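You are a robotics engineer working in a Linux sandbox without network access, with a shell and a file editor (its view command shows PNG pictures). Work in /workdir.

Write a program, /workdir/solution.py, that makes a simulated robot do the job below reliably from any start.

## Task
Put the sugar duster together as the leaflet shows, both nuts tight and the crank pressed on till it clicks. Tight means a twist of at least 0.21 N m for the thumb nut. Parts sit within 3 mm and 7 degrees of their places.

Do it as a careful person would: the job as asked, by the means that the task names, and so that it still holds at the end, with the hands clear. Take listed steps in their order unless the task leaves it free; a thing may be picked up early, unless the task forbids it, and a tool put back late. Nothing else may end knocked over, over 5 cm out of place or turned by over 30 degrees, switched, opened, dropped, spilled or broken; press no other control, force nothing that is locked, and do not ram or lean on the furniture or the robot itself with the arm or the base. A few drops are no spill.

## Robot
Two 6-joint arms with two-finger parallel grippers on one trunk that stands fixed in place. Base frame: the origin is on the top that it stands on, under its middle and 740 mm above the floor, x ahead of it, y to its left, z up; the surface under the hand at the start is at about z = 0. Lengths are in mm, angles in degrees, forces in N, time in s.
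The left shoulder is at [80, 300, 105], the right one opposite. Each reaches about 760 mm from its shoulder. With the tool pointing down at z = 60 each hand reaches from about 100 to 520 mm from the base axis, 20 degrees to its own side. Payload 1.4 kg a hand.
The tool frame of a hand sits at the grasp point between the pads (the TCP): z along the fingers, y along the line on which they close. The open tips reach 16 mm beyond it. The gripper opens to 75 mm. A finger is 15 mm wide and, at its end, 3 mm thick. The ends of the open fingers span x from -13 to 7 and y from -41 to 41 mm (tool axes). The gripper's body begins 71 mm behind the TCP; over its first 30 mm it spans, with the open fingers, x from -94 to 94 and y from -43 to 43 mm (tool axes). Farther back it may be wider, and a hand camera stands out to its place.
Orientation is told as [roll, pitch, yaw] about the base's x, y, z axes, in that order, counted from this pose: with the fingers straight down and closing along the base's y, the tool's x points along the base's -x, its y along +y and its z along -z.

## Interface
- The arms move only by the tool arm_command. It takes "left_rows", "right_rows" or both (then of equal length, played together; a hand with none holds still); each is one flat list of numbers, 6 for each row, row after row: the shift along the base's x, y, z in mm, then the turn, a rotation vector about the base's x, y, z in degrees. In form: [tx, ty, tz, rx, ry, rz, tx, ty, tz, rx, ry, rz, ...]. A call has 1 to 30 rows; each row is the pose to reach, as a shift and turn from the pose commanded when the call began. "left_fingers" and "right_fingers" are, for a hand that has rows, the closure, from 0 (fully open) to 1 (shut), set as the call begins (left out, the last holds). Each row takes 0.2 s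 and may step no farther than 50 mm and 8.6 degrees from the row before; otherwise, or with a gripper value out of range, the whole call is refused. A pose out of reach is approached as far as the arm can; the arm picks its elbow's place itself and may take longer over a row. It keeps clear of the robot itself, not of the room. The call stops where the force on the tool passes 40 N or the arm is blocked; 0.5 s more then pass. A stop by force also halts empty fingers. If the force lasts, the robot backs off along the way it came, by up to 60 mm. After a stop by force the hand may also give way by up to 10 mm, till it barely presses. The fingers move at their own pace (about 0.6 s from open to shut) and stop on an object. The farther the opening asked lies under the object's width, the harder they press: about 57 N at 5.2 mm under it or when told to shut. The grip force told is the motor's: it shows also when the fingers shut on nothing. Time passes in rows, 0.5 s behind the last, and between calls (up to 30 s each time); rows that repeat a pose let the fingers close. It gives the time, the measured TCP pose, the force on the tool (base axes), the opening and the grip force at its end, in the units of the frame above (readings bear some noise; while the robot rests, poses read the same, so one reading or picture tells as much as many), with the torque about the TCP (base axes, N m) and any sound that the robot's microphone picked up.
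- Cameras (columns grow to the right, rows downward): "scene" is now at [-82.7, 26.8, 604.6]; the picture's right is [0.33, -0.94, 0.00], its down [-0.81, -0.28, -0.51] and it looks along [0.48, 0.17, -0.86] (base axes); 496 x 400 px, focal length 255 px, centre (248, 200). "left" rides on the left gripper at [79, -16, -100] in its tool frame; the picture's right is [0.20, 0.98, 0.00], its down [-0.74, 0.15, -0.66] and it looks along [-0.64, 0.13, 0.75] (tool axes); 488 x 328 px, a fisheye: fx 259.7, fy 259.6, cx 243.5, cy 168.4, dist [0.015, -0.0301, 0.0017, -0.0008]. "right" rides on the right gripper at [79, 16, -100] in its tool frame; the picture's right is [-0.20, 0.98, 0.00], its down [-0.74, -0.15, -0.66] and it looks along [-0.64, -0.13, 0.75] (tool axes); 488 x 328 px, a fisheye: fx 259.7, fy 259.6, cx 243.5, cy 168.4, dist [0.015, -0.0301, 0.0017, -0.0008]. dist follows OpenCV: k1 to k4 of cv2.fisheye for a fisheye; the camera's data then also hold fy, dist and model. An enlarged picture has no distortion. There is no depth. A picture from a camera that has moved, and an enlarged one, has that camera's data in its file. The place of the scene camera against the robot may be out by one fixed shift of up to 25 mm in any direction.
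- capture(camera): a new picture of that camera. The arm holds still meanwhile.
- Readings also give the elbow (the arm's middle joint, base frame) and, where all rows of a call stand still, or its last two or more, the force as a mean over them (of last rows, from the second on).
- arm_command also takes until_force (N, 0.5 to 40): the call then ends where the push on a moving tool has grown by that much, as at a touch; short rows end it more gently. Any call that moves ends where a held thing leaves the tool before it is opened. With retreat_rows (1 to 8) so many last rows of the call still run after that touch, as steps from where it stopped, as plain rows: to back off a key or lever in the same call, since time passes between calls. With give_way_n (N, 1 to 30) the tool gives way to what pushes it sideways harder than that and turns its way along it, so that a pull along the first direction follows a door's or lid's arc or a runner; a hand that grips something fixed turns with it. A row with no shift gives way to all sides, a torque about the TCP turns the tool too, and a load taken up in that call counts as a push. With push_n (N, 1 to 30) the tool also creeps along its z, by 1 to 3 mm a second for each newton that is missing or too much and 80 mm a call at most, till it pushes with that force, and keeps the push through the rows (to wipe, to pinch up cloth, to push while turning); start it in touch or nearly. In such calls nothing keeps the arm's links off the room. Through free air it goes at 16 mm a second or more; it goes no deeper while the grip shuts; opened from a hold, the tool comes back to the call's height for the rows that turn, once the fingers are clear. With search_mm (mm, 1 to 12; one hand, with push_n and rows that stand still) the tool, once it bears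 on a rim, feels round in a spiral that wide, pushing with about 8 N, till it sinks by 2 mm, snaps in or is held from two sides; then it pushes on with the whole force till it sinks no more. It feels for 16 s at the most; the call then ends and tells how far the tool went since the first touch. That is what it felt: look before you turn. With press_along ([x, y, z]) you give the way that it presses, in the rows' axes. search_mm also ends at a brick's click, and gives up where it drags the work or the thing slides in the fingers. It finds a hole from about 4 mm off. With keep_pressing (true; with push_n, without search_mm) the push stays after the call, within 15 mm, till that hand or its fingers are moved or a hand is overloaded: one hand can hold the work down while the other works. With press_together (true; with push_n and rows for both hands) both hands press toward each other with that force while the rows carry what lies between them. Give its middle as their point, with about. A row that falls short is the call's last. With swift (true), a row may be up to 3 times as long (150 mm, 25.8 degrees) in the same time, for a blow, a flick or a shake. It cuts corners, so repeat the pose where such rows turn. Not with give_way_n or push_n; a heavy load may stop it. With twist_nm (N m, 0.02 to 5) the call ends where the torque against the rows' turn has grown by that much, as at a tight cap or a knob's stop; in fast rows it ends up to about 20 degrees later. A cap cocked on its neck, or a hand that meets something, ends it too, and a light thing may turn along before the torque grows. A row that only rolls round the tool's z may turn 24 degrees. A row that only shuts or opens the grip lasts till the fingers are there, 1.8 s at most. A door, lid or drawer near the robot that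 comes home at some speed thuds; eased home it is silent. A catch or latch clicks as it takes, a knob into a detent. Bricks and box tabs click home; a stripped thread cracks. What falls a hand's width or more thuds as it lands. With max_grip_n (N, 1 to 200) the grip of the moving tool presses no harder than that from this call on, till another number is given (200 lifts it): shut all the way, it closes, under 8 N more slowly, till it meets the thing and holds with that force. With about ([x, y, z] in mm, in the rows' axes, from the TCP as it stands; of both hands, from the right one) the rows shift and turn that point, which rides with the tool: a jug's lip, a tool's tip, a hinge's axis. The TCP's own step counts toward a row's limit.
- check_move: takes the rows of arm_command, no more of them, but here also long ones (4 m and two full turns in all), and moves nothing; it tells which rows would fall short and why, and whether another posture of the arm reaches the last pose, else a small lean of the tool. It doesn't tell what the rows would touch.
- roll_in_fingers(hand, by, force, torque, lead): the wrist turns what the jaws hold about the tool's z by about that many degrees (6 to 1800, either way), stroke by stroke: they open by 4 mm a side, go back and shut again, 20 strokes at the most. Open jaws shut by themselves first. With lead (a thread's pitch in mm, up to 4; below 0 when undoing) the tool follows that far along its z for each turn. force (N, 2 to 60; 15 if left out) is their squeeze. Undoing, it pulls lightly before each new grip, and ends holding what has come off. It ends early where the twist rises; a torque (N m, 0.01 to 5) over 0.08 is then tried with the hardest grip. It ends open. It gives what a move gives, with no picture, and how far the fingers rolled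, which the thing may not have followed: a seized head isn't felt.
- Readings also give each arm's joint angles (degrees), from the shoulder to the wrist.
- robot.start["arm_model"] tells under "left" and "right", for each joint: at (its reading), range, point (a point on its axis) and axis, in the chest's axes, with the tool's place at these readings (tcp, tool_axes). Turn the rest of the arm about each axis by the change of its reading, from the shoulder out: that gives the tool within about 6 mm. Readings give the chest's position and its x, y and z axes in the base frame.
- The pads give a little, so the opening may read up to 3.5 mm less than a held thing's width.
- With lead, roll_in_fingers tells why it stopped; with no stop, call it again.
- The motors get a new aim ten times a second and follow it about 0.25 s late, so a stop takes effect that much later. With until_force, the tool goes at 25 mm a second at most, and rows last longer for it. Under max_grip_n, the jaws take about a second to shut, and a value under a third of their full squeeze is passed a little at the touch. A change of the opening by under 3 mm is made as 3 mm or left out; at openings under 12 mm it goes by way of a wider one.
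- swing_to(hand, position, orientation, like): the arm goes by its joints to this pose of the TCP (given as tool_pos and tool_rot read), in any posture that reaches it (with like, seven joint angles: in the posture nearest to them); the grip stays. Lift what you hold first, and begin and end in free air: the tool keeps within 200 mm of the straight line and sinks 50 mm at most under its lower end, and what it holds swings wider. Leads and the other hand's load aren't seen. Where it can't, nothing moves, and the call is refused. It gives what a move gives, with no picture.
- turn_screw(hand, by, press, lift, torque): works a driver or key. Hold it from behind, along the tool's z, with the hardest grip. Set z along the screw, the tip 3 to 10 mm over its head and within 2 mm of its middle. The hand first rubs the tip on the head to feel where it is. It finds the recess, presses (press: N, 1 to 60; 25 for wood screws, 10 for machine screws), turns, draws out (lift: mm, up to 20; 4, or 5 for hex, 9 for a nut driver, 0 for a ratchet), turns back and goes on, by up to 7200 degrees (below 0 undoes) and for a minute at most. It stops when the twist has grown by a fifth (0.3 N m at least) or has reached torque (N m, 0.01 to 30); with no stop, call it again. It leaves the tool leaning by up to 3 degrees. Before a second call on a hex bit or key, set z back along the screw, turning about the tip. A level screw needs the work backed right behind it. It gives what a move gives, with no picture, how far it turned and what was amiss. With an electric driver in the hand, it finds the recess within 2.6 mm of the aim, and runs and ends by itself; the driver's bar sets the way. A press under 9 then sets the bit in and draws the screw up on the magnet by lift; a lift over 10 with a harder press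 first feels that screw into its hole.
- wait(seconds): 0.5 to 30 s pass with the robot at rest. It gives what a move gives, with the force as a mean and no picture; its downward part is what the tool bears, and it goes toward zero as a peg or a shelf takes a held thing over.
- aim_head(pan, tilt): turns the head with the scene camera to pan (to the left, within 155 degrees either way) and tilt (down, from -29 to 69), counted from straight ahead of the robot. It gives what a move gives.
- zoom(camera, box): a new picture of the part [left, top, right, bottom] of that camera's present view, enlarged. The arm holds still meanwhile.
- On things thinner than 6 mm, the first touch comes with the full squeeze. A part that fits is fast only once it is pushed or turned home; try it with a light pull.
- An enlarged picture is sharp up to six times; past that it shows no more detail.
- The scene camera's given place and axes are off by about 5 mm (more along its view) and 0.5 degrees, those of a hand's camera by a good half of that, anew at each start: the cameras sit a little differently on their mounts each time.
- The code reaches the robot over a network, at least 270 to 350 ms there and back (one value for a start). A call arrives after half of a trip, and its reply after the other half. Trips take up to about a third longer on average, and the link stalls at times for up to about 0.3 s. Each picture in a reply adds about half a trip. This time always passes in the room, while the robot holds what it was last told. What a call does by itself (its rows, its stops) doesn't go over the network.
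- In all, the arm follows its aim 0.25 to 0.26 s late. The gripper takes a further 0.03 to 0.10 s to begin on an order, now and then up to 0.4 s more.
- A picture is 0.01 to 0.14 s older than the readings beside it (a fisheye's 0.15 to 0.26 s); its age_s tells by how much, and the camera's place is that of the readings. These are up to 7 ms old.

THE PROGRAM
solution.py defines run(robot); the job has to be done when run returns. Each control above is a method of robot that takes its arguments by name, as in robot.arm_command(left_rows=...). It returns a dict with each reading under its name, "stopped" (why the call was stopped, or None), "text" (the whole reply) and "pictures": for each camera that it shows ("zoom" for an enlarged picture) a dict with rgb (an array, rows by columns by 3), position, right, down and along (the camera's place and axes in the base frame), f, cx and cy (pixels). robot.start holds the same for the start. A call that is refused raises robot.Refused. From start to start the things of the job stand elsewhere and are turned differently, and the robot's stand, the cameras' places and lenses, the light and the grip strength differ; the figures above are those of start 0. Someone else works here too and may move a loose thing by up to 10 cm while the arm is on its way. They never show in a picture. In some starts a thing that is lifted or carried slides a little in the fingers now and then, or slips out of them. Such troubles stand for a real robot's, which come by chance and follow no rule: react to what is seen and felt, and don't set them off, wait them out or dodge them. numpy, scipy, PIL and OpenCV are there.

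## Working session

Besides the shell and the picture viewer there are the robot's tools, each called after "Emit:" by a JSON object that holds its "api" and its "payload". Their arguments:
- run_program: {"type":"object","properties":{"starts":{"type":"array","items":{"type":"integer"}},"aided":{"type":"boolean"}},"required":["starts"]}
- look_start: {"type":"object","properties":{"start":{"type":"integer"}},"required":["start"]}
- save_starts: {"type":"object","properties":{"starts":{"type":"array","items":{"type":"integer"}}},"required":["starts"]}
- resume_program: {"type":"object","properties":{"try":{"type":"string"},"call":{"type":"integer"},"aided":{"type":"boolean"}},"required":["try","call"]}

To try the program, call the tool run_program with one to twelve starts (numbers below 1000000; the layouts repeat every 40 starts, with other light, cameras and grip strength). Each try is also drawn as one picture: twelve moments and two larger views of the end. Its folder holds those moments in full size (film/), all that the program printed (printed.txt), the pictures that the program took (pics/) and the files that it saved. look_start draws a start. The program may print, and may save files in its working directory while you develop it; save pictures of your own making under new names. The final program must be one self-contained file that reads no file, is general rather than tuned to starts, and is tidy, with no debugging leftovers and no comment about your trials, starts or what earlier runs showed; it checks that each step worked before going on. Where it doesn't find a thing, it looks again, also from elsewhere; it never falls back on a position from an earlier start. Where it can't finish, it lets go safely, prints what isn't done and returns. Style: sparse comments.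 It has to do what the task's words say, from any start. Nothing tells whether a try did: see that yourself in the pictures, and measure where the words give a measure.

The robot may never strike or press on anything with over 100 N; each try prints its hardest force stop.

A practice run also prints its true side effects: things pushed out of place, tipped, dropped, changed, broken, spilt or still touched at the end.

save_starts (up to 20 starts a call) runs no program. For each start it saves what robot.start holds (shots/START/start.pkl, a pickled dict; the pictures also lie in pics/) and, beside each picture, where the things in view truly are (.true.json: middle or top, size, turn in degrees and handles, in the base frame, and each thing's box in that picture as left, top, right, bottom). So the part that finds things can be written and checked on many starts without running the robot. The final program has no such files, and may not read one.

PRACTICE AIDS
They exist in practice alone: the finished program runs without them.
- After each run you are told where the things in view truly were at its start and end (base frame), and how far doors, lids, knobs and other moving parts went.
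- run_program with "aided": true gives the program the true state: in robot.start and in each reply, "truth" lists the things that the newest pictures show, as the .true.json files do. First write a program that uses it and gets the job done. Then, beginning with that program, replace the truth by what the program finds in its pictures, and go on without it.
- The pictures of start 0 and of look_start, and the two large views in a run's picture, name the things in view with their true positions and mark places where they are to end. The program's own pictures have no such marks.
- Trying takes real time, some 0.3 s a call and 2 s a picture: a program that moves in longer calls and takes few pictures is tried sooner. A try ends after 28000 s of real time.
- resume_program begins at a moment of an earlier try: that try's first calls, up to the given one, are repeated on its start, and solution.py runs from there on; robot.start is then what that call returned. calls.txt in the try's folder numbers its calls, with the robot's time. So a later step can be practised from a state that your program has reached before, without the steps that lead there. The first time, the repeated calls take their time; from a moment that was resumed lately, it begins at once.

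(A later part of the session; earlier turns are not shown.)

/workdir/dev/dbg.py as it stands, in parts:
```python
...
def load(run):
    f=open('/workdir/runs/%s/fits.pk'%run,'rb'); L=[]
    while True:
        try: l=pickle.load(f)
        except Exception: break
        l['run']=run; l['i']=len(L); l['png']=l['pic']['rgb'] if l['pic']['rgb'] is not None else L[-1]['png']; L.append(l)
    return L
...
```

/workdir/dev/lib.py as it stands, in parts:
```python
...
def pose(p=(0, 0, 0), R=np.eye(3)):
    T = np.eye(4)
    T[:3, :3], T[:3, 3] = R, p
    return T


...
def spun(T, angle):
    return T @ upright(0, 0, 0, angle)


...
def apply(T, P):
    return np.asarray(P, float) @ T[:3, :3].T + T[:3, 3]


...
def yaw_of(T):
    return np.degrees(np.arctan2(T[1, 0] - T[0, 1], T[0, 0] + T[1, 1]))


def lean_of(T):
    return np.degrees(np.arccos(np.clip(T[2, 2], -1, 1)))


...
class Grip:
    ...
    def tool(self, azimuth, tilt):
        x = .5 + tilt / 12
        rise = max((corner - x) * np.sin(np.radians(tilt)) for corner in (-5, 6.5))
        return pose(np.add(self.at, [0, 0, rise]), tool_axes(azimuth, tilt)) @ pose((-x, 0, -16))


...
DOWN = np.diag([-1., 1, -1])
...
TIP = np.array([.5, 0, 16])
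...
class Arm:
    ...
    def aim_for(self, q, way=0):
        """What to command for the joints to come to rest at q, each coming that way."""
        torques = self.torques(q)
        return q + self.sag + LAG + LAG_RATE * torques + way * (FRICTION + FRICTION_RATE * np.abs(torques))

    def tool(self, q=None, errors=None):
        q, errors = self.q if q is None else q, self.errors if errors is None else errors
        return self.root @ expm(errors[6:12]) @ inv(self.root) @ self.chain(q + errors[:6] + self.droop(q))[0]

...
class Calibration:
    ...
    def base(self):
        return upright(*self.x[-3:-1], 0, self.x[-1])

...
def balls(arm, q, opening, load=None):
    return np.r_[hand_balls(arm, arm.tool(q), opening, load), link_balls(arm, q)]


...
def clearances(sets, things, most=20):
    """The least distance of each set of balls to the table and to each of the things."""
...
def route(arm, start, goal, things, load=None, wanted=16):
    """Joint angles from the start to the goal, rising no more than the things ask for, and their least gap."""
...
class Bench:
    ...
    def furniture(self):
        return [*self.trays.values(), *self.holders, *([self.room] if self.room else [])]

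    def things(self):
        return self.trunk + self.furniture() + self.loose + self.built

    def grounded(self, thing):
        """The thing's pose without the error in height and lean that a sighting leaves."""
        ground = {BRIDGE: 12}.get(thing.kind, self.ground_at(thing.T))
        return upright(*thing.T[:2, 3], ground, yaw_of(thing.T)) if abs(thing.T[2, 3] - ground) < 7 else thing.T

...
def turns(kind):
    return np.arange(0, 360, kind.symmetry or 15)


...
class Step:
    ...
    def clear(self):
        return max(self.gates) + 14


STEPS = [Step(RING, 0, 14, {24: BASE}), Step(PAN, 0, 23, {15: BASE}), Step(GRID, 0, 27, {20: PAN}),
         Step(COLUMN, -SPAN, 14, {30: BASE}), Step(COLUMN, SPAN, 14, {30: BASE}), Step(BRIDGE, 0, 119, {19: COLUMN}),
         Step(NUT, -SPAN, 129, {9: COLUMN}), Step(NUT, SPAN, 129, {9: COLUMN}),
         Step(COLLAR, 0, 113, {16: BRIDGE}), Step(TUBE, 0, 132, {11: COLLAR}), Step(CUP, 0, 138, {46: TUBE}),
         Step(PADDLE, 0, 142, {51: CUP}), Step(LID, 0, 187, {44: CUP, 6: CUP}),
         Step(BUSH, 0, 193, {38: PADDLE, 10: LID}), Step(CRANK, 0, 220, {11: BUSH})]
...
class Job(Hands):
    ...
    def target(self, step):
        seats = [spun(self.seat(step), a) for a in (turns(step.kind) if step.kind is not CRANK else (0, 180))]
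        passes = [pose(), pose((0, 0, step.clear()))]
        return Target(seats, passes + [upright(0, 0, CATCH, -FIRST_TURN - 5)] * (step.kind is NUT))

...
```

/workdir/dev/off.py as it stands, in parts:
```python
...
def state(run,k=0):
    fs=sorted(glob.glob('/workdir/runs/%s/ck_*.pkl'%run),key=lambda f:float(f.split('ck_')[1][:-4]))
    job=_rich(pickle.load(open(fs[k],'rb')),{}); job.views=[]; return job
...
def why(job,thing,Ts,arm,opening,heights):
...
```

View /workdir/runs/042_start44/film.png

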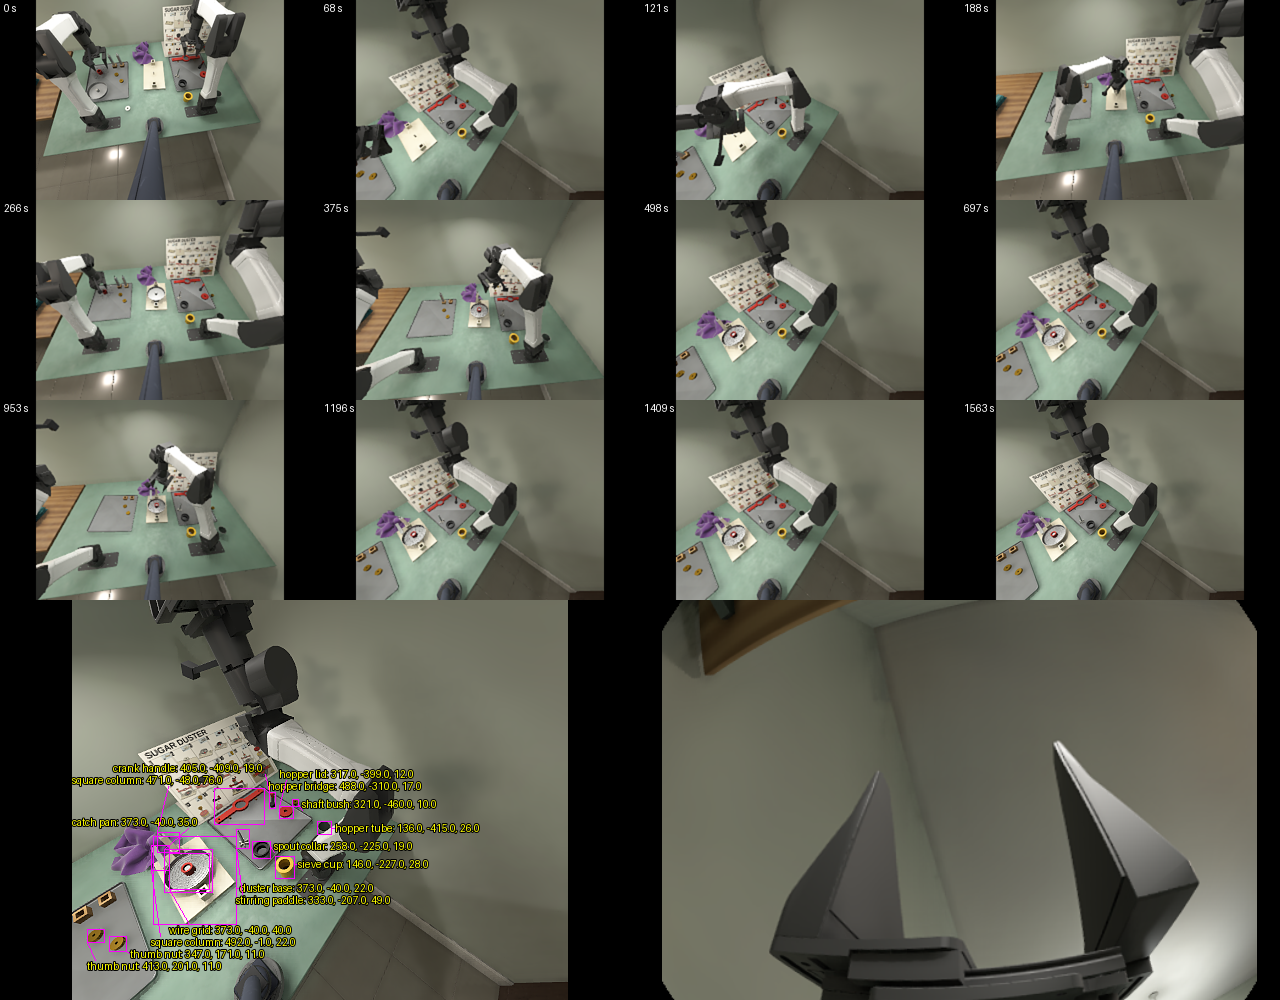

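```bash
cd /workdir; awk '$0~/ 3[2-5][0-9]\.[0-9]/' runs/042_start44/calls.txt | cut -c1-200 | head -40; python3 - <<'E'
import pickle,numpy as np
np.set_printoptions(precision=1,suppress=True,linewidth=170)
S=pickle.load(open('/workdir/runs/042_start44/sends.pkl','rb'))
for s in S:
    if 330<s['t']<360 or 515<s['t']<540: print('%.1f'%s['t'],s['hand'],len(s['aims']),s['opening'],s['q'],s['F'])
E
```

```text
151 321.9 s wait
152 325.4 s arm_command
153 325.8 s zoom
154 328.5 s arm_command
155 328.8 s zoom
156 330.5 s arm_command
157 331.9 s arm_command
158 334.9 s arm_command
159 336.4 s arm_command
160 337.9 s arm_command
161 339.3 s arm_command
162 340.7 s arm_command
163 343.2 s arm_command
164 343.5 s zoom
165 348.2 s arm_command
166 348.5 s zoom
167 349.2 s zoom
168 350.6 s arm_command
169 353.1 s arm_command
330.5 left 3 33.6 [ 18.   11.4  90.8  38.1 102.6  12.6] [-1.7  1.   0.5]
331.9 left 3 33.6 [ 18.7  12.2  90.8  38.2 103.9  12.6] [-4.1  2.3 -1.3]
334.9 left 11 33.6 [ 18.8  12.7 100.6  27.7 103.9  12.9] [0.2 1.1 1.7]
336.4 left 3 33.6 [ 18.7  13.6 100.6  27.1 103.9  12.4] [-3.7  0.6  0.4]
337.9 left 3 33.6 [ 18.7  13.5 100.6  27.2 103.9  12.7] [ 1.6  0.6 -0.7]
339.3 left 3 33.6 [ 18.7  13.5 100.6  28.1 103.9  13.1] [-2.8  0.1 -0.4]
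340.7 left 2 15.2 [ 18.7  13.5 100.5  28.2 103.9  13.3] [-1.5  0.2  0.1]
343.2 left 8 15.2 [ 18.8  13.1  94.4  35.7 103.8  13.2] [ 0.4  1.5 -5.1]
348.2 left 16 4.2 [ 46.5  41.3  46.4  60.9 117.5  30. ] [-6.3  9.8 -5.3]
350.6 left 2 13.2 [ 46.6  41.3  45.9  61.  117.3  30.4] [ 0.9 -1.2  0.7]
353.1 left 8 13.2 [ 46.8  46.3  29.6  71.7 117.4  30.8] [-5.6  7.7 -5.8]
516.4 left 3 34.0 [ 9.7  8.7 94.3 36.3 96.5  2.9] [ 0.5 -0.8 -0.1]
519.4 left 11 34.0 [  9.9   9.1 105.3  24.8  96.2   3.2] [-0.6  0.6  2.9]
520.8 left 3 34.0 [  9.9   9.7 105.4  23.9  96.6   3.2] [-3.3  0.6  0.7]
522.2 left 3 34.0 [  9.9   9.8 105.8  23.9  96.7   3.1] [ 3.5 -0.6  1.3]
523.7 left 2 15.2 [ 10.    9.8 105.8  23.9  96.8   3.1] [2.1 1.4 2.6]
526.1 left 8 15.2 [ 10.    9.1 100.   31.5  96.8   2.8] [ 0.3  0.3 -4.6]
531.2 left 17 4.2 [ 46.5  41.7  45.3  61.4 118.   29.9] [-7.1 11.1 -5.4]
533.6 left 2 13.2 [ 46.7  41.6  45.2  61.2 117.8  30. ] [ 3.5 -4.   2.2]
536.1 left 7 13.2 [ 46.9  48.6  24.7  74.5 117.8  30.7] [-5.4  7.2 -4.3]
```

```bash
cd /workdir; grep -n "" runs/042_start58/log.txt | sed -n '/DONE hopper tube/,$p' | grep -v "nudge\|search" | cut -c1-150 | head -130
```

```text
461:DONE hopper tube
462:CHECKPOINT hopper tube 1400.0
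463:   TRUTH hopper tube [370. 179. 161.] -41.0 {'tilt': 46}
464:  spot sieve cup 0.97/253 [ 1.88  3.11  0.37 -0.06 -0.    0.  ]
465:sieve cup left cost 7.7 tilt 31 72 1405.3
466:  spot sieve cup 0.98/460 [ 2.23  0.38  0.16  0.   -0.04 -0.  ]
469:  at grip [ 0.22  0.41 -0.77 -0.52  0.1   0.64]
470:  opening 51.6 54
471:  load 0.96/444 [ 0.63 -0.25 -0.39 -0.13  0.18 -0.  ]
472:  assembly 0.71/793 [ 0.42 -0.04  0.85 -0.04 -0.    0.1 ]
473:  base 0.90/106 [-0.01 -0.03  0.13 -0.   -0.01 -0.05]
474:  load 0.95/415 [-0.26 -0.    0.01 -0.01  0.3   0.  ]
475:  hopper tube 0.08/194 [-0.03  0.13 -0.   -0.   -0.    0.  ]
476:  hopper tube 0.06/179 [-0.03  0.12  0.    0.01  0.   -0.  ]
477:  load 0.95/427 [-0.01 -0.02 -0.01 -0.02  0.01  0.  ]
478:  hopper tube 0.03/185 [ 0.02  0.24  0.01 -0.02  0.   -0.  ]
479:  hopper tube 0.21/165 [ 9.6   0.95  1.15 -0.26  1.1  -0.  ]
494:  over gate [-11.43   4.64  -5.02   0.16   1.07   1.08] 13
495:  dip [-26.19  11.97  -0.07   1.25   2.76   1.02] [0.  0.2 4.5]
496:  sink to 42.5 at 48.16 [-17.02  10.53 -48.16   1.94   3.29  -0.  ] [ 5.  -0.9  5.9]
497:  pushed (1.2, 1.4) [-15.71   9.44 -47.75   1.77   2.13  -0.15] [-1.  -0.7  3.4]
498:  sink to 42.5 at 48.46 [-14.34   9.91 -48.46   2.03   3.13   0.11] [ 5.4 -2.   6.7]
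499:  pushed (1.8, 2) [-12.47   9.2  -47.49   1.58   1.6   -0.2 ] [-1.   0.5  4.4]
500:  sink to 42.5 at 48.54 [-10.61   9.06 -48.54   1.98   2.78   0.01] [ 4.3 -1.8  8.8]
501:  pushed (2.8, 2.6) [-13.33   6.59 -46.06   0.92   1.4   -0.18] [0.  0.1 3.2]
502:  sink to 42.5 at 47.00 [-12.83   7.2  -47.     1.27   2.7    0.07] [ 4.8 -2.   7.9]
503:   TRUTH hopper tube [355. 182. 166.] -36.0 {'tilt': 81}
504:  load 0.11/470 [ 0.2   1.82  0.14 -0.16  2.38  0.  ]
505:  load 0.34/406 [ -5.48  -6.24 -11.09  -5.14  21.91  -0.  ]
506:TROUBLE the sieve cup has slipped 1477.4
507:  load 0.15/494 [-0.17  1.68 -0.34 -0.04  2.52  0.  ]
508:  load 0.96/379 [-26.57  -4.7    8.68  -5.59  31.63   0.  ]
511:  put down [ 0.09  2.93 -0.35  0.59  0.33  0.26]
512:  spot sieve cup 0.97/543 [ 0.58 -0.42  0.92 -0.12 -0.26 -0.  ]
513:follow base 0.69/749 [-1.26 -1.31 -0.89  0.04  0.01 -0.24]
514:  spot sieve cup 0.98/254 [-1.59 -0.58 -0.71  0.04  0.12  0.  ]
515:sieve cup left cost 8.5 tilt 31 72 1532.6
516:  spot sieve cup 0.99/461 [ 0.13  0.15  0.43 -0.02  0.02  0.  ]
521:  at grip [-0.06  0.26  0.63 -0.47 -0.18  0.51]
522:  opening 51.1 54
523:  load 0.98/448 [ 0.06  0.83 -0.17  0.07  0.11  0.  ]
524:  assembly 0.69/824 [-0.17 -0.45  1.02 -0.11  0.01  0.03]
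525:  base 0.88/107 [-0.1  -0.03  0.25 -0.01 -0.   -0.03]
526:  load 0.97/430 [ 0.09  0.09 -0.01  0.08 -0.02  0.  ]
527:  hopper tube 0.12/186 [-0.24  1.56  0.01 -0.07 -0.   -0.  ]
528:  hopper tube 0.27/162 [ 8.18  4.43  0.99 -0.44  0.92  0.  ]
529:  load 0.97/431 [ 0.03 -0.01 -0.05 -0.01  0.01  0.  ]
530:  hopper tube 0.04/186 [-0.    0.44  0.   -0.02  0.   -0.  ]
531:  hopper tube 0.23/162 [ 8.43  1.54  0.96  0.11  0.95 -0.  ]
546:  over gate [-4.58  1.46 -2.07  0.72  1.45 -0.19] 13
547:  dip [-11.99   3.99  -3.84   1.23   3.05  -0.2 ] [-1.2  1.7  3.9]
548:  sink to 42.5 at 49.71 [-11.2    4.46 -49.71   1.17   2.96   0.12] [0.3 1.5 6.4]
549:  pushed (1.2, 1.4) [ -9.03   2.21 -49.54   0.52   1.58  -0.29] [-1.   1.5  2.8]
550:  sink to 42.5 at 50.59 [ -5.79   2.14 -50.59   0.9    2.57   0.18] [ 4.1 -0.8  7.6]
551:  pushed (1.8, 2) [ -7.24  -0.86 -48.42  -0.25   1.02  -0.77] [-2.7  1.   0.7]
552:  sink to 42.5 at 49.03 [ -7.48   0.03 -49.03   0.27   2.98  -0.22] [ 5.2 -0.9  7. ]
553:  pushed (2.8, 2.6) [ -6.75  -3.04 -47.26  -0.93   1.01  -0.69] [1.1 1.4 5.1]
554:  sink to 42.5 at 48.13 [ -7.14  -2.19 -48.13  -0.26   2.81  -0.11] [ 3.  -0.2  7.6]
555:  load 0.96/473 [-4.64 -0.81  1.05 -0.85  4.78  0.  ]
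556:  hopper tube 0.20/155 [ 1.14 -0.79  0.24  0.01  0.12 -0.  ]
557:  hopper tube 0.27/135 [ 3.31 -0.04  0.47 -0.11  0.41 -0.  ]
572:  over gate [-1.74  0.02 -1.07 -0.27  0.59  3.93] 13
573:  dip [-4.15  2.12 -4.35  0.31  1.55  4.1 ] [-3.1  1.5  2.2]
574:  sink to 42.5 at 49.68 [ -5.77   3.76 -49.68   1.1    1.87   0.22] [ 1.4  1.6 10. ]
575:  pushed (1.2, 1.4) [ -5.47   1.3  -49.42   0.48   0.87  -0.34] [-1.5  0.3  2.9]
576:  sink to 42.5 at 49.98 [ -4.66   0.9  -49.98   0.6    2.16  -0.23] [2.7 1.4 7.5]
577:  pushed (1.8, 2) [ -3.86  -2.93 -48.77  -0.57   0.65  -0.55] [-1.   0.5  3.8]
578:  sink to 42.5 at 49.11 [ -4.62  -0.68 -49.11   0.14   2.09  -0.06] [ 3.6 -0.8  7.3]
579:  pushed (2.8, 2.6) [ -4.09  -5.24 -46.98  -1.04   0.58  -0.98] [-2.3  1.9  1.8]
580:  sink to 42.5 at 47.65 [ -4.29  -4.55 -47.65  -0.46   1.99  -0.7 ] [4.3 0.  7.4]
581:  load 0.92/474 [ 0.53 -0.26  0.14 -0.32 -0.65  0.  ]
582:  hopper tube 0.10/151 [ 0.4  -0.57  0.04  0.01  0.02 -0.  ]
583:  hopper tube 0.18/140 [ 2.63  0.17  0.46  0.05  0.36 -0.  ]
597:  over gate [-0.39  0.06 -0.4  -0.33  0.02  0.99] 13
598:  dip [-3.47  1.99 -3.35  0.11  0.98  1.1 ] [-4.7  2.1  2.4]
599:  sink to 42.5 at 49.65 [ -4.2    0.34 -49.65   0.73   2.14   0.12] [ 1.8 -1.4  7.1]
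600:  pushed (1.2, 1.4) [ -3.62   0.62 -48.89   0.1    0.83  -0.01] [-2.2  1.3  3.8]
601:  sink to 42.5 at 49.30 [ -4.1    0.37 -49.3    0.79   2.16  -0.37] [2.4 0.  8.2]
602:  pushed (1.8, 2) [ -4.41  -1.41 -47.85  -0.3    0.7   -0.34] [-1.4  1.5  3. ]
603:  sink to 42.5 at 48.46 [ -4.87  -1.52 -48.46   0.38   2.14  -0.59] [ 2.7 -0.5  9. ]
604:  pushed (2.8, 2.6) [ -5.39  -5.07 -46.02  -0.87   0.78  -0.92] [-1.   2.1  6. ]
605:  sink to 42.5 at 46.87 [ -5.58  -4.22 -46.87  -0.39   1.71  -0.9 ] [4.1 0.4 8.4]
606:  load 0.94/457 [-2.2   0.06  0.24  0.07  2.38  0.  ]
607:  hopper tube 0.18/168 [ 2.87 -0.24  0.67  0.01  0.31  0.  ]
608:  hopper tube 0.24/151 [ 5.44 -0.91  0.72  0.23  0.66 -0.  ]
618:  over gate [ 0.44 -0.18 -0.4   0.75  0.18 -1.93] 9
619:  dip [-3.73  1.58 -3.45  1.25  1.2  -1.94] [-4.8  1.3  3.5]
620:  sink to 42.5 at 49.16 [-12.27   5.67 -49.16   1.11   2.87   0.29] [1.2 0.7 8.4]
621:  pushed (1.2, 1.4) [ -9.68   1.25 -48.68   0.14   1.66  -0.22] [-3.7  1.8 -0.9]
622:  sink to 42.5 at 49.20 [ -8.2    2.43 -49.2    0.59   2.55   0.04] [4.5 1.1 8.2]
623:  pushed (1.8, 2) [ -9.13   0.19 -48.08  -0.24   1.42  -0.25] [-3.   1.   1.1]
624:  sink to 42.5 at 48.62 [ -8.36   0.64 -48.62   0.25   2.35  -0.22] [4.4 0.7 6.7]
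625:  pushed (2.8, 2.6) [ -8.79  -2.35 -46.79  -0.69   1.27  -0.81] [-1.6  1.8  3.5]
626:  sink to 42.5 at 47.46 [ -8.61  -2.09 -47.46  -0.07   2.61  -0.77] [ 2.5 -0.9  6. ]
627:  load 0.72/482 [-6.57  0.41  0.88 -0.01  9.52  0.  ]
628:  hopper tube 0.26/176 [ 0.54 -0.66  0.07  0.06  0.05 -0.  ]
629:  hopper tube 0.17/131 [ 2.82 -0.25  0.32 -0.23  0.26 -0.  ]
644:  over gate [-0.81 -0.02  0.17  0.39  0.52  1.59] 13
645:  dip [-6.76  2.64 -3.51  0.98  1.78  1.75] [-3.8  1.4  1.5]
646:  sink to 42.5 at 49.44 [ -7.41   4.26 -49.44   1.15   2.05   0.02] [0.6 0.2 7.3]
647:  pushed (1.2, 1.4) [ -5.4    2.28 -49.49   0.56   0.96  -0.38] [-1.6  3.3  1.5]
648:  sink to 42.5 at 49.44 [ -5.67   2.35 -49.44   0.93   2.19  -0.2 ] [ 2.8 -0.9  6.4]
649:  pushed (1.8, 2) [ -4.77   0.11 -48.6    0.24   0.76  -0.81] [-1.9  0.7  1.4]
650:  sink to 42.5 at 49.53 [ -5.35   1.33 -49.53   0.72   2.07  -0.46] [2.7 0.7 7.7]
651:  pushed (2.8, 2.6) [ -3.48  -3.09 -47.77  -0.44   0.55  -1.2 ] [-0.8  1.5  5. ]
652:  sink to 42.5 at 48.64 [ -5.53  -1.6  -48.64   0.03   2.07  -0.51] [2.4 0.2 6.6]
653:   TRUTH hopper tube [373. 178. 161.] -101.0 {'tilt': 65}
654:  load 0.92/496 [-2.51 -0.42  0.33  0.03  0.29 -0.  ]
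655:  hopper tube 0.23/141 [ 1.05  1.74  0.51 -0.16  0.14  0.  ]
656:  hopper tube 0.24/136 [ 1.53  1.98  0.43 -0.17  0.25  0.  ]
667:  over gate [ 0.61 -0.06 -0.03  0.46  0.34 -4.27] 10
668:  dip [-5.9   1.89 -4.27  0.89  1.79 -4.42] [-3.4  2.7  2.5]
669:  sink to 42.5 at 50.59 [ -7.05   0.94 -50.59   0.63   2.51  -0.36] [ 0.7 -3.   6. ]
670:  pushed (1.2, 1.4) [ -3.49  -0.23 -49.44  -0.11   0.71  -0.42] [-4.   1.8  1.6]
671:  sink to 42.5 at 50.26 [ -5.49  -0.39 -50.26   0.45   2.22  -0.38] [ 1.4 -1.6  5.6]
672:  pushed (1.8, 2) [ -2.8   -2.25 -48.33  -0.36   0.47  -0.81] [-2.8  1.1  3. ]
673:  sink to 42.5 at 49.68 [ -6.3   -1.32 -49.68   0.49   2.36  -0.36] [ 1.9 -2.   6.4]
674:  pushed (2.8, 2.6) [ -2.5   -4.26 -46.81  -0.5    0.3   -1.03] [-2.2  1.   3.1]
675:  sink to 42.5 at 48.20 [ -4.65  -1.63 -48.2    0.18   2.02  -0.63] [ 2.7 -0.1  6. ]
676:  load 0.89/469 [-0.23 -0.02  0.02 -0.01  0.12 -0.  ]
677:  hopper tube 0.14/188 [ 0.2   2.67  0.36 -0.19  0.03  0.  ]
678:  hopper tube 0.22/146 [ 4.88  2.92  1.16 -0.26  0.66  0.  ]
682:  over gate [ 0.19 -0.09 -0.53  0.02  0.24 -2.24] 3
683:  dip [-10.46   4.5   -5.85   0.9    2.39  -2.28] [-3.   1.7  0.8]
684:  sink to 42.5 at 51.71 [ -6.05   1.61 -51.71   1.03   1.84  -0.42] [ 2.  -3.   4.9]
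685:  pushed (1.2, 1.4) [ -4.69   0.84 -51.05   0.32   0.75  -0.39] [-2.2  0.1  2. ]
686:  sink to 42.5 at 51.30 [ -4.22  -0.18 -51.3    0.57   1.65  -0.23] [ 0.5 -1.4  6.2]
687:  pushed (1.8, 2) [ -3.31   0.84 -50.53   0.36   0.66  -0.48] [-2.2  1.7  3.1]
688:  sink to 42.5 at 51.46 [ -8.34   1.39 -51.46   1.03   2.64  -0.43] [ 1.9 -2.4  6.8]
689:  pushed (2.8, 2.6) [ -2.38  -1.7  -49.01  -0.35   0.18  -0.79] [-2.3  2.   3.8]
```

```bash
cd /workdir; grep -n "" runs/042_start59/log.txt | tac | sed -n '1,/DONE thumb/p' | tac | grep -v "nudge\|search" | cut -c1-150 | head -30
```

```text
380:DONE thumb nut
381:CHECKPOINT thumb nut 1184.3
382:anchor False [-0.47 -0.28  0.23 -0.57 -0.94 -0.62] 1192.6
383:  spot spout collar 0.86/391 [ 1.25 -2.34  2.13 -0.09 -0.13 -0.  ]
384:  spot sieve cup 0.97/86 [ 2.46 -2.66  1.37  0.06 -0.03  0.  ]
385:  spot paddle 0.74/124 [ 0.94 -2.19  0.76  0.   -0.01 -0.24]
386:  tray 0.92/121 [-5.37 -3.93  0.01  0.   -0.   -0.16]
387:spout collar left cost 5.3 tilt 15 74 1201.5
388:  spot spout collar 0.84/757 [ 0.75  0.68 -0.15  0.03 -0.13 -0.  ]
394:  at grip [-0.13  0.23 -2.29 -0.16  0.09  0.31]
395:  opening 54.2 56
396:  load 0.72/727 [ 0.56 -0.06  2.33  0.11 -0.18  0.  ]
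397:   TEXT heard: thud | stopped in row 11 (left hand): the held thing left the tool; the commanded pose is now the measured one
398:TROUBLE the left arm stopped: stopped in row 11 (left hand): the held thing left the tool; the commanded pose is now the measured one 1222.5
399:anchor False [ 0.02 -0.11  0.35 -0.76 -0.29  0.27] 1232.7
400:   TRUTH spout collar [310.   1.  29.] -64.0 {'tilt': 0}
401:follow base 0.74/1170 [-0.21  0.7  -0.13 -0.04  0.03 -1.13]
408:  assembly 0.69/1767 [ 2.24  0.61 -0.67 -0.34  0.05  0.12]
409:  base 0.82/256 [ 0.12  0.05  0.45 -0.04 -0.08  0.1 ]
410:  spout collar 0.12/462 [-0.17 -0.45  0.22 -0.17 -0.36  0.  ]
411:  stuck 0.21/406 [-0.16  4.7  -4.82 -9.65 -1.68  0.  ]
412:  PLACED [-3.27 -2.3  -0.06  0.06  0.05 -0.22]
413:  assembly 0.66/1530 [-3.32  0.6  -0.52 -0.6   0.09  0.24]
414:  base 0.64/211 [ 0.51  0.26  0.42  0.02  0.02 -0.32]
415:  spout collar 0.19/638 [ 2.09  6.47 -0.58 -0.6   0.13 -0.  ]
416:  stuck 0.24/514 [ 1.5   4.88 -2.52 -4.12 -4.35 -0.  ]
417:  PLACED [-0.66 -3.03 -0.17 -0.   -0.06 -0.14]
418:TROUBLE the spout collar was not found 1347.7
419:follow base 0.74/1170 [ 0.17 -0.77 -0.2  -0.04 -0.04 -1.2 ]
426:  assembly 0.67/1555 [ 2.24 -0.58  0.57 -0.37 -0.08 -0.19]
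```

```bash
cd /workdir; sed -n '400,464p' runs/042_start58/log.txt | grep -v "nudge\|search" | cut -c1-150; python3 - <<'E'
import pickle,numpy as np
np.set_printoptions(precision=1,suppress=True,linewidth=170)
S=pickle.load(open('/workdir/runs/042_start58/sends.pkl','rb'))
for s in S:
    if 1380<s['t']<1410: print('%.1f'%s['t'],s['hand'],len(s['aims']),s['opening'],s['q'],s['F'])
E
awk '$2>1380 && $2<1410' runs/042_start58/calls.txt | tr '\n' ';'; ls runs/042_start58/pics | tail -5
```

```text
  opening 54.0 56
  load 0.76/721 [ 0.09  0.43  0.07 -0.04  0.01 -0.  ]
  assembly 0.64/1271 [-1.83  0.37  0.46  0.3   0.17  0.25]
  base 0.86/148 [ 0.52  0.96  0.62  0.02 -0.09 -0.61]
  load 0.79/737 [-0.02  0.05  0.07  0.03 -0.03  0.  ]
  bridge 0.66/448 [ 0.35 -1.45  0.21  0.04  0.17  0.48]
  load 0.79/759 [ 0.02 -0.02 -0.04 -0.01  0.01  0.  ]
  bridge 0.67/442 [-0.35 -0.11  0.29 -0.01 -0.04 -0.06]
  over gate [ 0.15 -0.17 -0.6   0.13 -0.17 -1.39] 3
  dip [-0.21 -0.08  5.55 -0.2  -0.99 -1.39] [-0.8  0.3  0.9]
  sink to 2.5 at 3.17 [-0.03 -0.38 -3.17  0.31  0.17 -0.13] [ 5.6 -2.   2.9]
  sink to 2.5 at 0.36 [ 0.26  0.93 -0.36  0.31  0.8   0.2 ] [ 5.7 -1.1  5.2]
  load 0.76/634 [ 0.01 -0.01 -0.06 -0.01  0.02  0.  ]
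   TRUTH spout collar [372. 187. 128.] -42.0 {'tilt': 0}
  assembly 0.65/1234 [-0.77 -1.68 -1.11  0.01  0.05  0.03]
  base 0.84/161 [ 0.17  0.91  1.1   0.06 -0.12 -0.48]
  spout collar 0.86/686 [-0.63  0.17  0.95  0.   -0.19  0.  ]
  PLACED [ -1.28   0.64   0.95  -0.08  -0.18 -45.  ]
DONE spout collar
CHECKPOINT spout collar 1342.0
  spot hopper tube 0.98/250 [ 0.13  2.12  0.63 -0.04  0.03  0.  ]
  spot lid 0.98/135 [-0.08  2.18  0.5  -0.03 -0.03  0.  ]
  spot crank 0.00/0 [ 0.  0.  0.  0.  0. -0.]
  tray 0.96/134 [ 0.8   3.47 -0.14  0.   -0.    0.26]
hopper tube left cost 1.1 tilt 22 66 1347.1
  spot hopper tube 0.93/445 [ 1.64  0.28  1.06 -0.14 -0.14 -0.  ]
  at grip [-0.22  0.66 -1.04 -0.22 -0.31  1.67]
  opening 46.1 48
  load 0.93/412 [ 0.19  0.26 -0.32 -0.1   0.04 -0.  ]
  assembly 0.69/1195 [ 1.32  1.24  0.91 -0.01 -0.07  0.53]
  base 0.93/124 [-0.39 -0.06  0.45  0.02 -0.09 -0.13]
  load 0.97/402 [ 0.03  0.02 -0.02  0.02  0.01 -0.  ]
  spout collar 0.89/244 [ 0.47  0.29 -0.21  0.01 -0.06 -0.  ]
  load 0.97/408 [ 0. -0.  0.  0. -0. -0.]
  spout collar 0.85/240 [ 0.01 -0.4   0.03 -0.02 -0.06 -0.  ]
  over gate [-0.59  0.17  0.5  -0.11  0.26  2.13] 9
  dip [-1.42 -0.13  6.   -0.45 -0.65  2.05] [-3.5  0.2 -2.3]
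  sink to 2.5 at -0.24 [ 0.24 -1.79  0.24  0.09  0.42 -0.14] [ 3.4 -1.5  4.3]
  load 0.94/344 [ 0.03  0.02  0.01 -0.01 -0.02  0.  ]
   TRUTH hopper tube [372. 189. 158.] -42.0 {'tilt': 0}
  assembly 0.69/1073 [-0.77 -0.06  1.76 -0.08 -0.   -0.03]
  base 0.93/107 [ 0.18 -0.03 -0.08 -0.    0.   -0.02]
  hopper tube 0.96/357 [-0.57  1.84 -0.73  0.08 -0.3   0.  ]
  PLACED [ -0.17   1.97  -0.73  -0.04  -0.32 -45.  ]
DONE hopper tube
CHECKPOINT hopper tube 1400.0
   TRUTH hopper tube [370. 179. 161.] -41.0 {'tilt': 46}
  spot sieve cup 0.97/253 [ 1.88  3.11  0.37 -0.06 -0.    0.  ]
1380.8 left 3 46.1 [19.3  2.9 86.3 68.1 89.1  0.5] [-1.6 -0.7 -2.8]
1382.3 left 3 46.1 [19.3  2.9 86.3 68.1 89.1  0.1] [-0.6 -0.4 -1. ]
1383.8 left 3 46.1 [19.3  2.9 86.3 68.1 89.9  2.6] [ 2.8 -1.1  1.6]
1385.3 left 3 46.1 [19.4  2.9 86.3 68.1 89.9  3.2] [ 0.3  0.6 -1.2]
1386.9 left 3 46.1 [19.4  2.9 86.3 68.1 89.9  2.7] [-0.3  0.1 -0.9]
1388.4 left 3 46.1 [19.4  2.9 86.3 68.1 89.8  2.2] [-0.7  1.4 -3.2]
1389.8 left 3 46.1 [19.3  4.7 86.3 68.1 89.9  2.2] [-3.5  0.2 -2.3]
1391.8 left 5 46.1 [19.2  2.7 89.9 65.4 90.5  4.2] [ 3.4 -1.5  4.3]
1393.8 left 2 57.1 [19.2  2.7 90.1 65.1 90.5  4.2] [ 1.7 -1.3  0.2]
1396.7 left 10 57.1 [19.   5.2 77.4 75.1 90.5  4.2] [-3.9  2.1 -5.3]
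1405.3 left 21 72.0 [ 81.2   9.8 102.2  36.1  91.5   5.3] [ 1.1 -0.7  3.4]
1408.1 left 5 72.0 [ 81.    9.8 105.5  32.7  91.5   4.8] [ 0.  -1.3  2.5]
560 1380.8 s arm_command;561 1382.3 s arm_command;562 1383.8 s arm_command;563 1385.3 s arm_command;564 1386.9 s arm_command;565 1388.4 s arm_command;566 1389.8 s arm_command;567 1391.8 s arm_command;568 1392.2 s zoom;569 1393.8 s arm_command;570 1396.7 s arm_command;571 1397.1 s zoom;572 1398.3 s zoom;573 1400.0 s wait;574 1405.3 s arm_command;575 1405.7 s zoom;576 1408.1 s arm_command;577 1408.4 s zoom;937_zoom.png
963_zoom.json
963_zoom.png
985_zoom.json
985_zoom.png
```

```bash
cd /workdir; cat > /tmp/a.py <<'E'
exec(open('/workdir/dev/off.py').read())
import glob
fs=sorted(glob.glob('/workdir/runs/042_start58/ck_*.pkl'),key=lambda f:float(f.split('ck_')[1][:-4])); k=[i for i,f in enumerate(fs) if '1400.0' in f][0]
job=state('042_start58',k); arm=job.arms[0]
S=pickle.load(open('/workdir/runs/042_start58/sends.pkl','rb'))
s=[s for s in S if abs(s['t']-1405.3)<.1][0]
tube=job.built[-1]; print(tube.T[:3,3], arm.tool()[:3,3], lean_of(arm.tool()@pose(R=DOWN)))
print(s['a0'],s['q0'])
for a in s['aims'][:9]:
    q=a-(arm.aim_for(a)-a)
    print(a, apply(arm.tool(q),TIP), clearances([balls(arm,q,57)],[tube],60)[0], clearances([balls(arm,q,72)],[tube],60)[0])
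path,gap=route(arm,s['q0'],s['q'],job.things()); print(gap)
for q in path[:8]: print(q,apply(arm.tool(q),TIP),clearances([balls(arm,q,57)],[tube],60)[0])
E
python3 /tmp/a.py
```

```text
[369.44 189.07 133.67] [367.11 190.5  221.66] 22.23995875798182
[18.7   6.21 76.16 75.91 91.01  4.71] [19.    5.37 77.18 75.2  90.59  4.21]
[22.7   6.48 79.19 72.28 91.2   4.83] [372.89 166.67 190.7 ] [60.    7.31] [60.    3.16]
[26.16  6.73 80.57 70.11 91.25  4.89] [369.49 145.59 183.93] [60.    0.58] [60.    0.65]
[29.62  6.98 81.95 67.94 91.31  4.95] [364.49 124.56 177.09] [60.    4.89] [60.   -0.24]
[33.08  7.24 83.33 65.77 91.37  5.01] [357.89 103.71 170.2 ] [60.   21.69] [60.   14.89]
[36.54  7.49 84.71 63.61 91.42  5.06] [349.71  83.18 163.27] [60.   38.64] [60.   31.88]
[40.01  7.75 86.09 61.44 91.48  5.12] [339.96  63.08 156.3 ] [60.   55.69] [60.   49.01]
[43.47  8.   87.47 59.27 91.53  5.18] [328.68  43.54 149.29] [60. 60.] [60. 60.]
[46.93  8.25 88.85 57.1  91.59  5.24] [315.91  24.68 142.26] [60. 60.] [60. 60.]
[50.39  8.51 90.23 54.93 91.65  5.3 ] [301.7    6.62 135.21] [60. 60.] [60. 60.]
9.500517112206353
[19.    3.37 76.18 78.2  90.59  4.21] [358.91 193.86 219.49] [60.   32.37]
[19.    1.37 75.18 81.2  90.59  4.21] [344.67 198.78 231.72] [60.   46.79]
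[22.45  1.62 76.57 79.03 90.64  4.27] [344.42 179.2  225.6 ] [60.   37.96]
[25.91  1.86 77.96 76.86 90.69  4.33] [342.66 159.4  219.4 ] [60.   31.39]
[29.37  2.11 79.35 74.69 90.74  4.39] [339.37 139.49 213.1 ] [60.   25.54]
[32.82  2.35 80.74 72.52 90.79  4.45] [334.52 119.61 206.72] [60.   29.17]
[36.28  2.6  82.13 70.35 90.84  4.51] [328.11  99.88 200.26] [60.   44.07]
[39.74  2.85 83.52 68.18 90.89  4.57] [320.16  80.42 193.73] [60. 60.]
```

```bash
cd /workdir; cat > /tmp/a.py <<'E'
exec(open('/workdir/dev/off.py').read())
job=state('042_start40',-1); print([t.kind.name for t in job.built])
step=STEPS[len(job.built)-1]; thing=[t for t in job.loose if t.kind is step.kind][0]; tg=job.target(step)
print(thing.T[:3,3],yaw_of(thing.T),job.base.T[:3,3],yaw_of(job.base.T))
for arm in job.arms:
    print('pick'); why(job,thing,[spun(job.grounded(thing),a) for a in turns(thing.kind)],arm,75,(0,20,37))
    print('place'); why(job,thing,tg.seats,arm,73,(0,step.clear()))
for t in job.loose+job.furniture(): print(t.kind.name,t.T[:3,3],round(yaw_of(t.T)))
job=state('042_start45',-1); print([t.kind.name for t in job.built])
step=STEPS[len(job.built)-1]; thing=[t for t in job.loose if t.kind is step.kind][0]; tg=job.target(step)
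print(thing.T[:3,3],yaw_of(thing.T),job.base.T[:3,3],yaw_of(job.base.T))
for arm in job.arms:
    print('pick'); why(job,thing,[spun(job.grounded(thing),a) for a in turns(thing.kind)],arm,26,(0,27,55))
    print('place'); why(job,thing,tg.seats,arm,17,(0,step.clear()))
for t in job.loose+job.furniture(): print(t.kind.name,t.T[:3,3],round(yaw_of(t.T)))
E
python3 /tmp/a.py; grep -v nudge runs/042_start40/log.txt | tail -32 | cut -c1-150 | head -12; grep -v nudge runs/042_start45/log.txt | sed -n '/DONE sieve cup/,$p' | cut -c1-150 | head -12
```

```text
['base', 'bearing ring', 'catch pan', 'wire grid', 'column', 'column']
[ 495.03 -105.63    2.49] 90.0311114167737 [324.3  185.82   0.14] 99.30818683550903
pick
bridge left 31:-7.7 room; 35:-2.7 paddle; 39:-2.7 hopper tray; 43:-2.7 hopper tray; 45:-2.8 hopper tray; 48:-9.0 hopper tray
place
bridge left -31:10.6 column; -24:14.5 column; -16:20.0 table; -8:20.0 table; 0:20.0 table; 8:20.0 table; 15:20.0 table; 22:20.0 table; 27:20.0 table; 31:20.0 table; 35:20.0 table; 39:20.0 table; 43:20.0 table; 45:20.0 table; 48:20.0 table
pick
bridge right -31:-2.7 hopper tray; -24:-2.5 hopper tray; -16:-2.6 hopper tray; -8:-2.9 hopper tray; 0:-2.8 hopper tray; 15:-18.0 room; 22:-12.4 room; 27:-8.4 room; 31:-5.2 room; 35:-2.7 hopper tray; 39:-2.7 hopper tray; 43:-2.7 hopper tray; 45:-2.6 hopper tray; 48:-9.0 hopper tray
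place
bridge right 39:20.0 table; 43:20.0 table; 45:20.0 table; 48:20.0 table
thumb nut [335.58 362.04   4.  ] 0
lid [ 347.72 -193.29    4.  ] 0
sieve cup [ 269.47 -201.97    4.  ] 0
bridge [ 495.03 -105.63    2.49] 90
spout collar [296.27 -35.01   4.  ] 0
hopper tube [ 83.22 -71.37   0.  ] 0
bush [ 418.49 -213.01    4.  ] 0
thumb nut [393.88 412.46   4.  ] 0
crank [409.58 -82.69   4.  ] -91
paddle [369.87 -32.08   4.  ] -2
hopper tray [ 372.2  -107.73    0.  ] 1
pan tray [362.04 494.81   0.  ] 1
holder [486.23 443.03   4.  ] 1
holder [490.41 391.64   4.  ] 0
room [ 377.03 -105.7     0.  ] 0
['base', 'bearing ring', 'catch pan', 'wire grid', 'column', 'column', 'bridge', 'thumb nut', 'thumb nut', 'spout collar', 'hopper tube', 'sieve cup']
[ 693.59 -366.26    4.  ] 7.088279269627273 [ 366.11 -134.29   -0.19] 129.67598015430383
pick
paddle left 
place
paddle left 
pick
paddle right 
place
paddle right 31:9.0 sieve cup; 35:9.0 sieve cup; 39:9.0 sieve cup; 43:9.0 sieve cup; 45:9.0 sieve cup; 48:9.0 sieve cup
lid [ 593.59 -336.52    4.  ] 0
bush [ 498.16 -279.47    4.  ] 0
crank [ 552.65 -274.65    4.  ] 128
paddle [ 693.59 -366.26    4.  ] 7
hopper tray [ 619.76 -306.16    0.  ] 46
pan tray [184.54 111.32   0.  ] 46
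holder [348.4  136.19   4.  ] 44
holder [310.91 173.45   4.  ] 44
room [ 616.74 -307.87    0.  ] 46
TROUBLE no hand can take the bridge to its place 463.9
follow base 0.73/917 [-2.36  2.35 -0.66  0.05 -0.   -1.48]
TROUBLE no hand can take the bridge to its place 463.9
follow base 0.72/917 [-2.45  2.54 -0.59  0.06 -0.   -1.31]
TROUBLE no hand can take the bridge to its place 463.9
follow base 0.71/917 [-2.35  2.43 -0.7   0.05 -0.   -1.5 ]
TROUBLE no hand can take the bridge to its place 463.9
Traceback (most recent call last):
  File "solution.py", line 2117, in run
    TAG[0]='end'; job.done=len(job.built)-1; job.clicked=getattr(job,'clicked',False); job.assemble(); print('all done'); job.leave()
                                                                                       ~~~~~~~~~~~~^^
  File "solution.py", line 1988, in assemble
DONE sieve cup
CHECKPOINT sieve cup 1498.1
TROUBLE no hand can take the paddle to its place 1504.0
follow base 0.72/1023 [ 0.87 -1.2   0.11 -0.01  0.06 -0.49]
TROUBLE no hand can take the paddle to its place 1504.0
follow base 0.72/1023 [ 0.88 -1.07  0.16 -0.01  0.07 -0.53]
TROUBLE no hand can take the paddle to its place 1504.0
follow base 0.71/1023 [ 0.9  -1.11  0.09 -0.01  0.06 -0.5 ]
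TROUBLE no hand can take the paddle to its place 1504.0
follow base 0.71/1023 [ 0.9  -1.1   0.11 -0.01  0.06 -0.5 ]
TROUBLE no hand can take the paddle to its place 1504.0
follow base 0.72/1023 [ 0.81 -1.05  0.19 -0.01  0.07 -0.53]
```

```bash
cd /workdir; python3 - <<'E'
from PIL import Image
a=Image.open('runs/042_start40/film.png').crop((0,600,640,1000)); b=Image.open('runs/042_start45/film.png').crop((0,600,640,1000))
w=Image.new('RGB',(1280,400)); w.paste(a,(0,0)); w.paste(b,(640,0)); w.save('m1.png')
E
```

```text
(no output)
```

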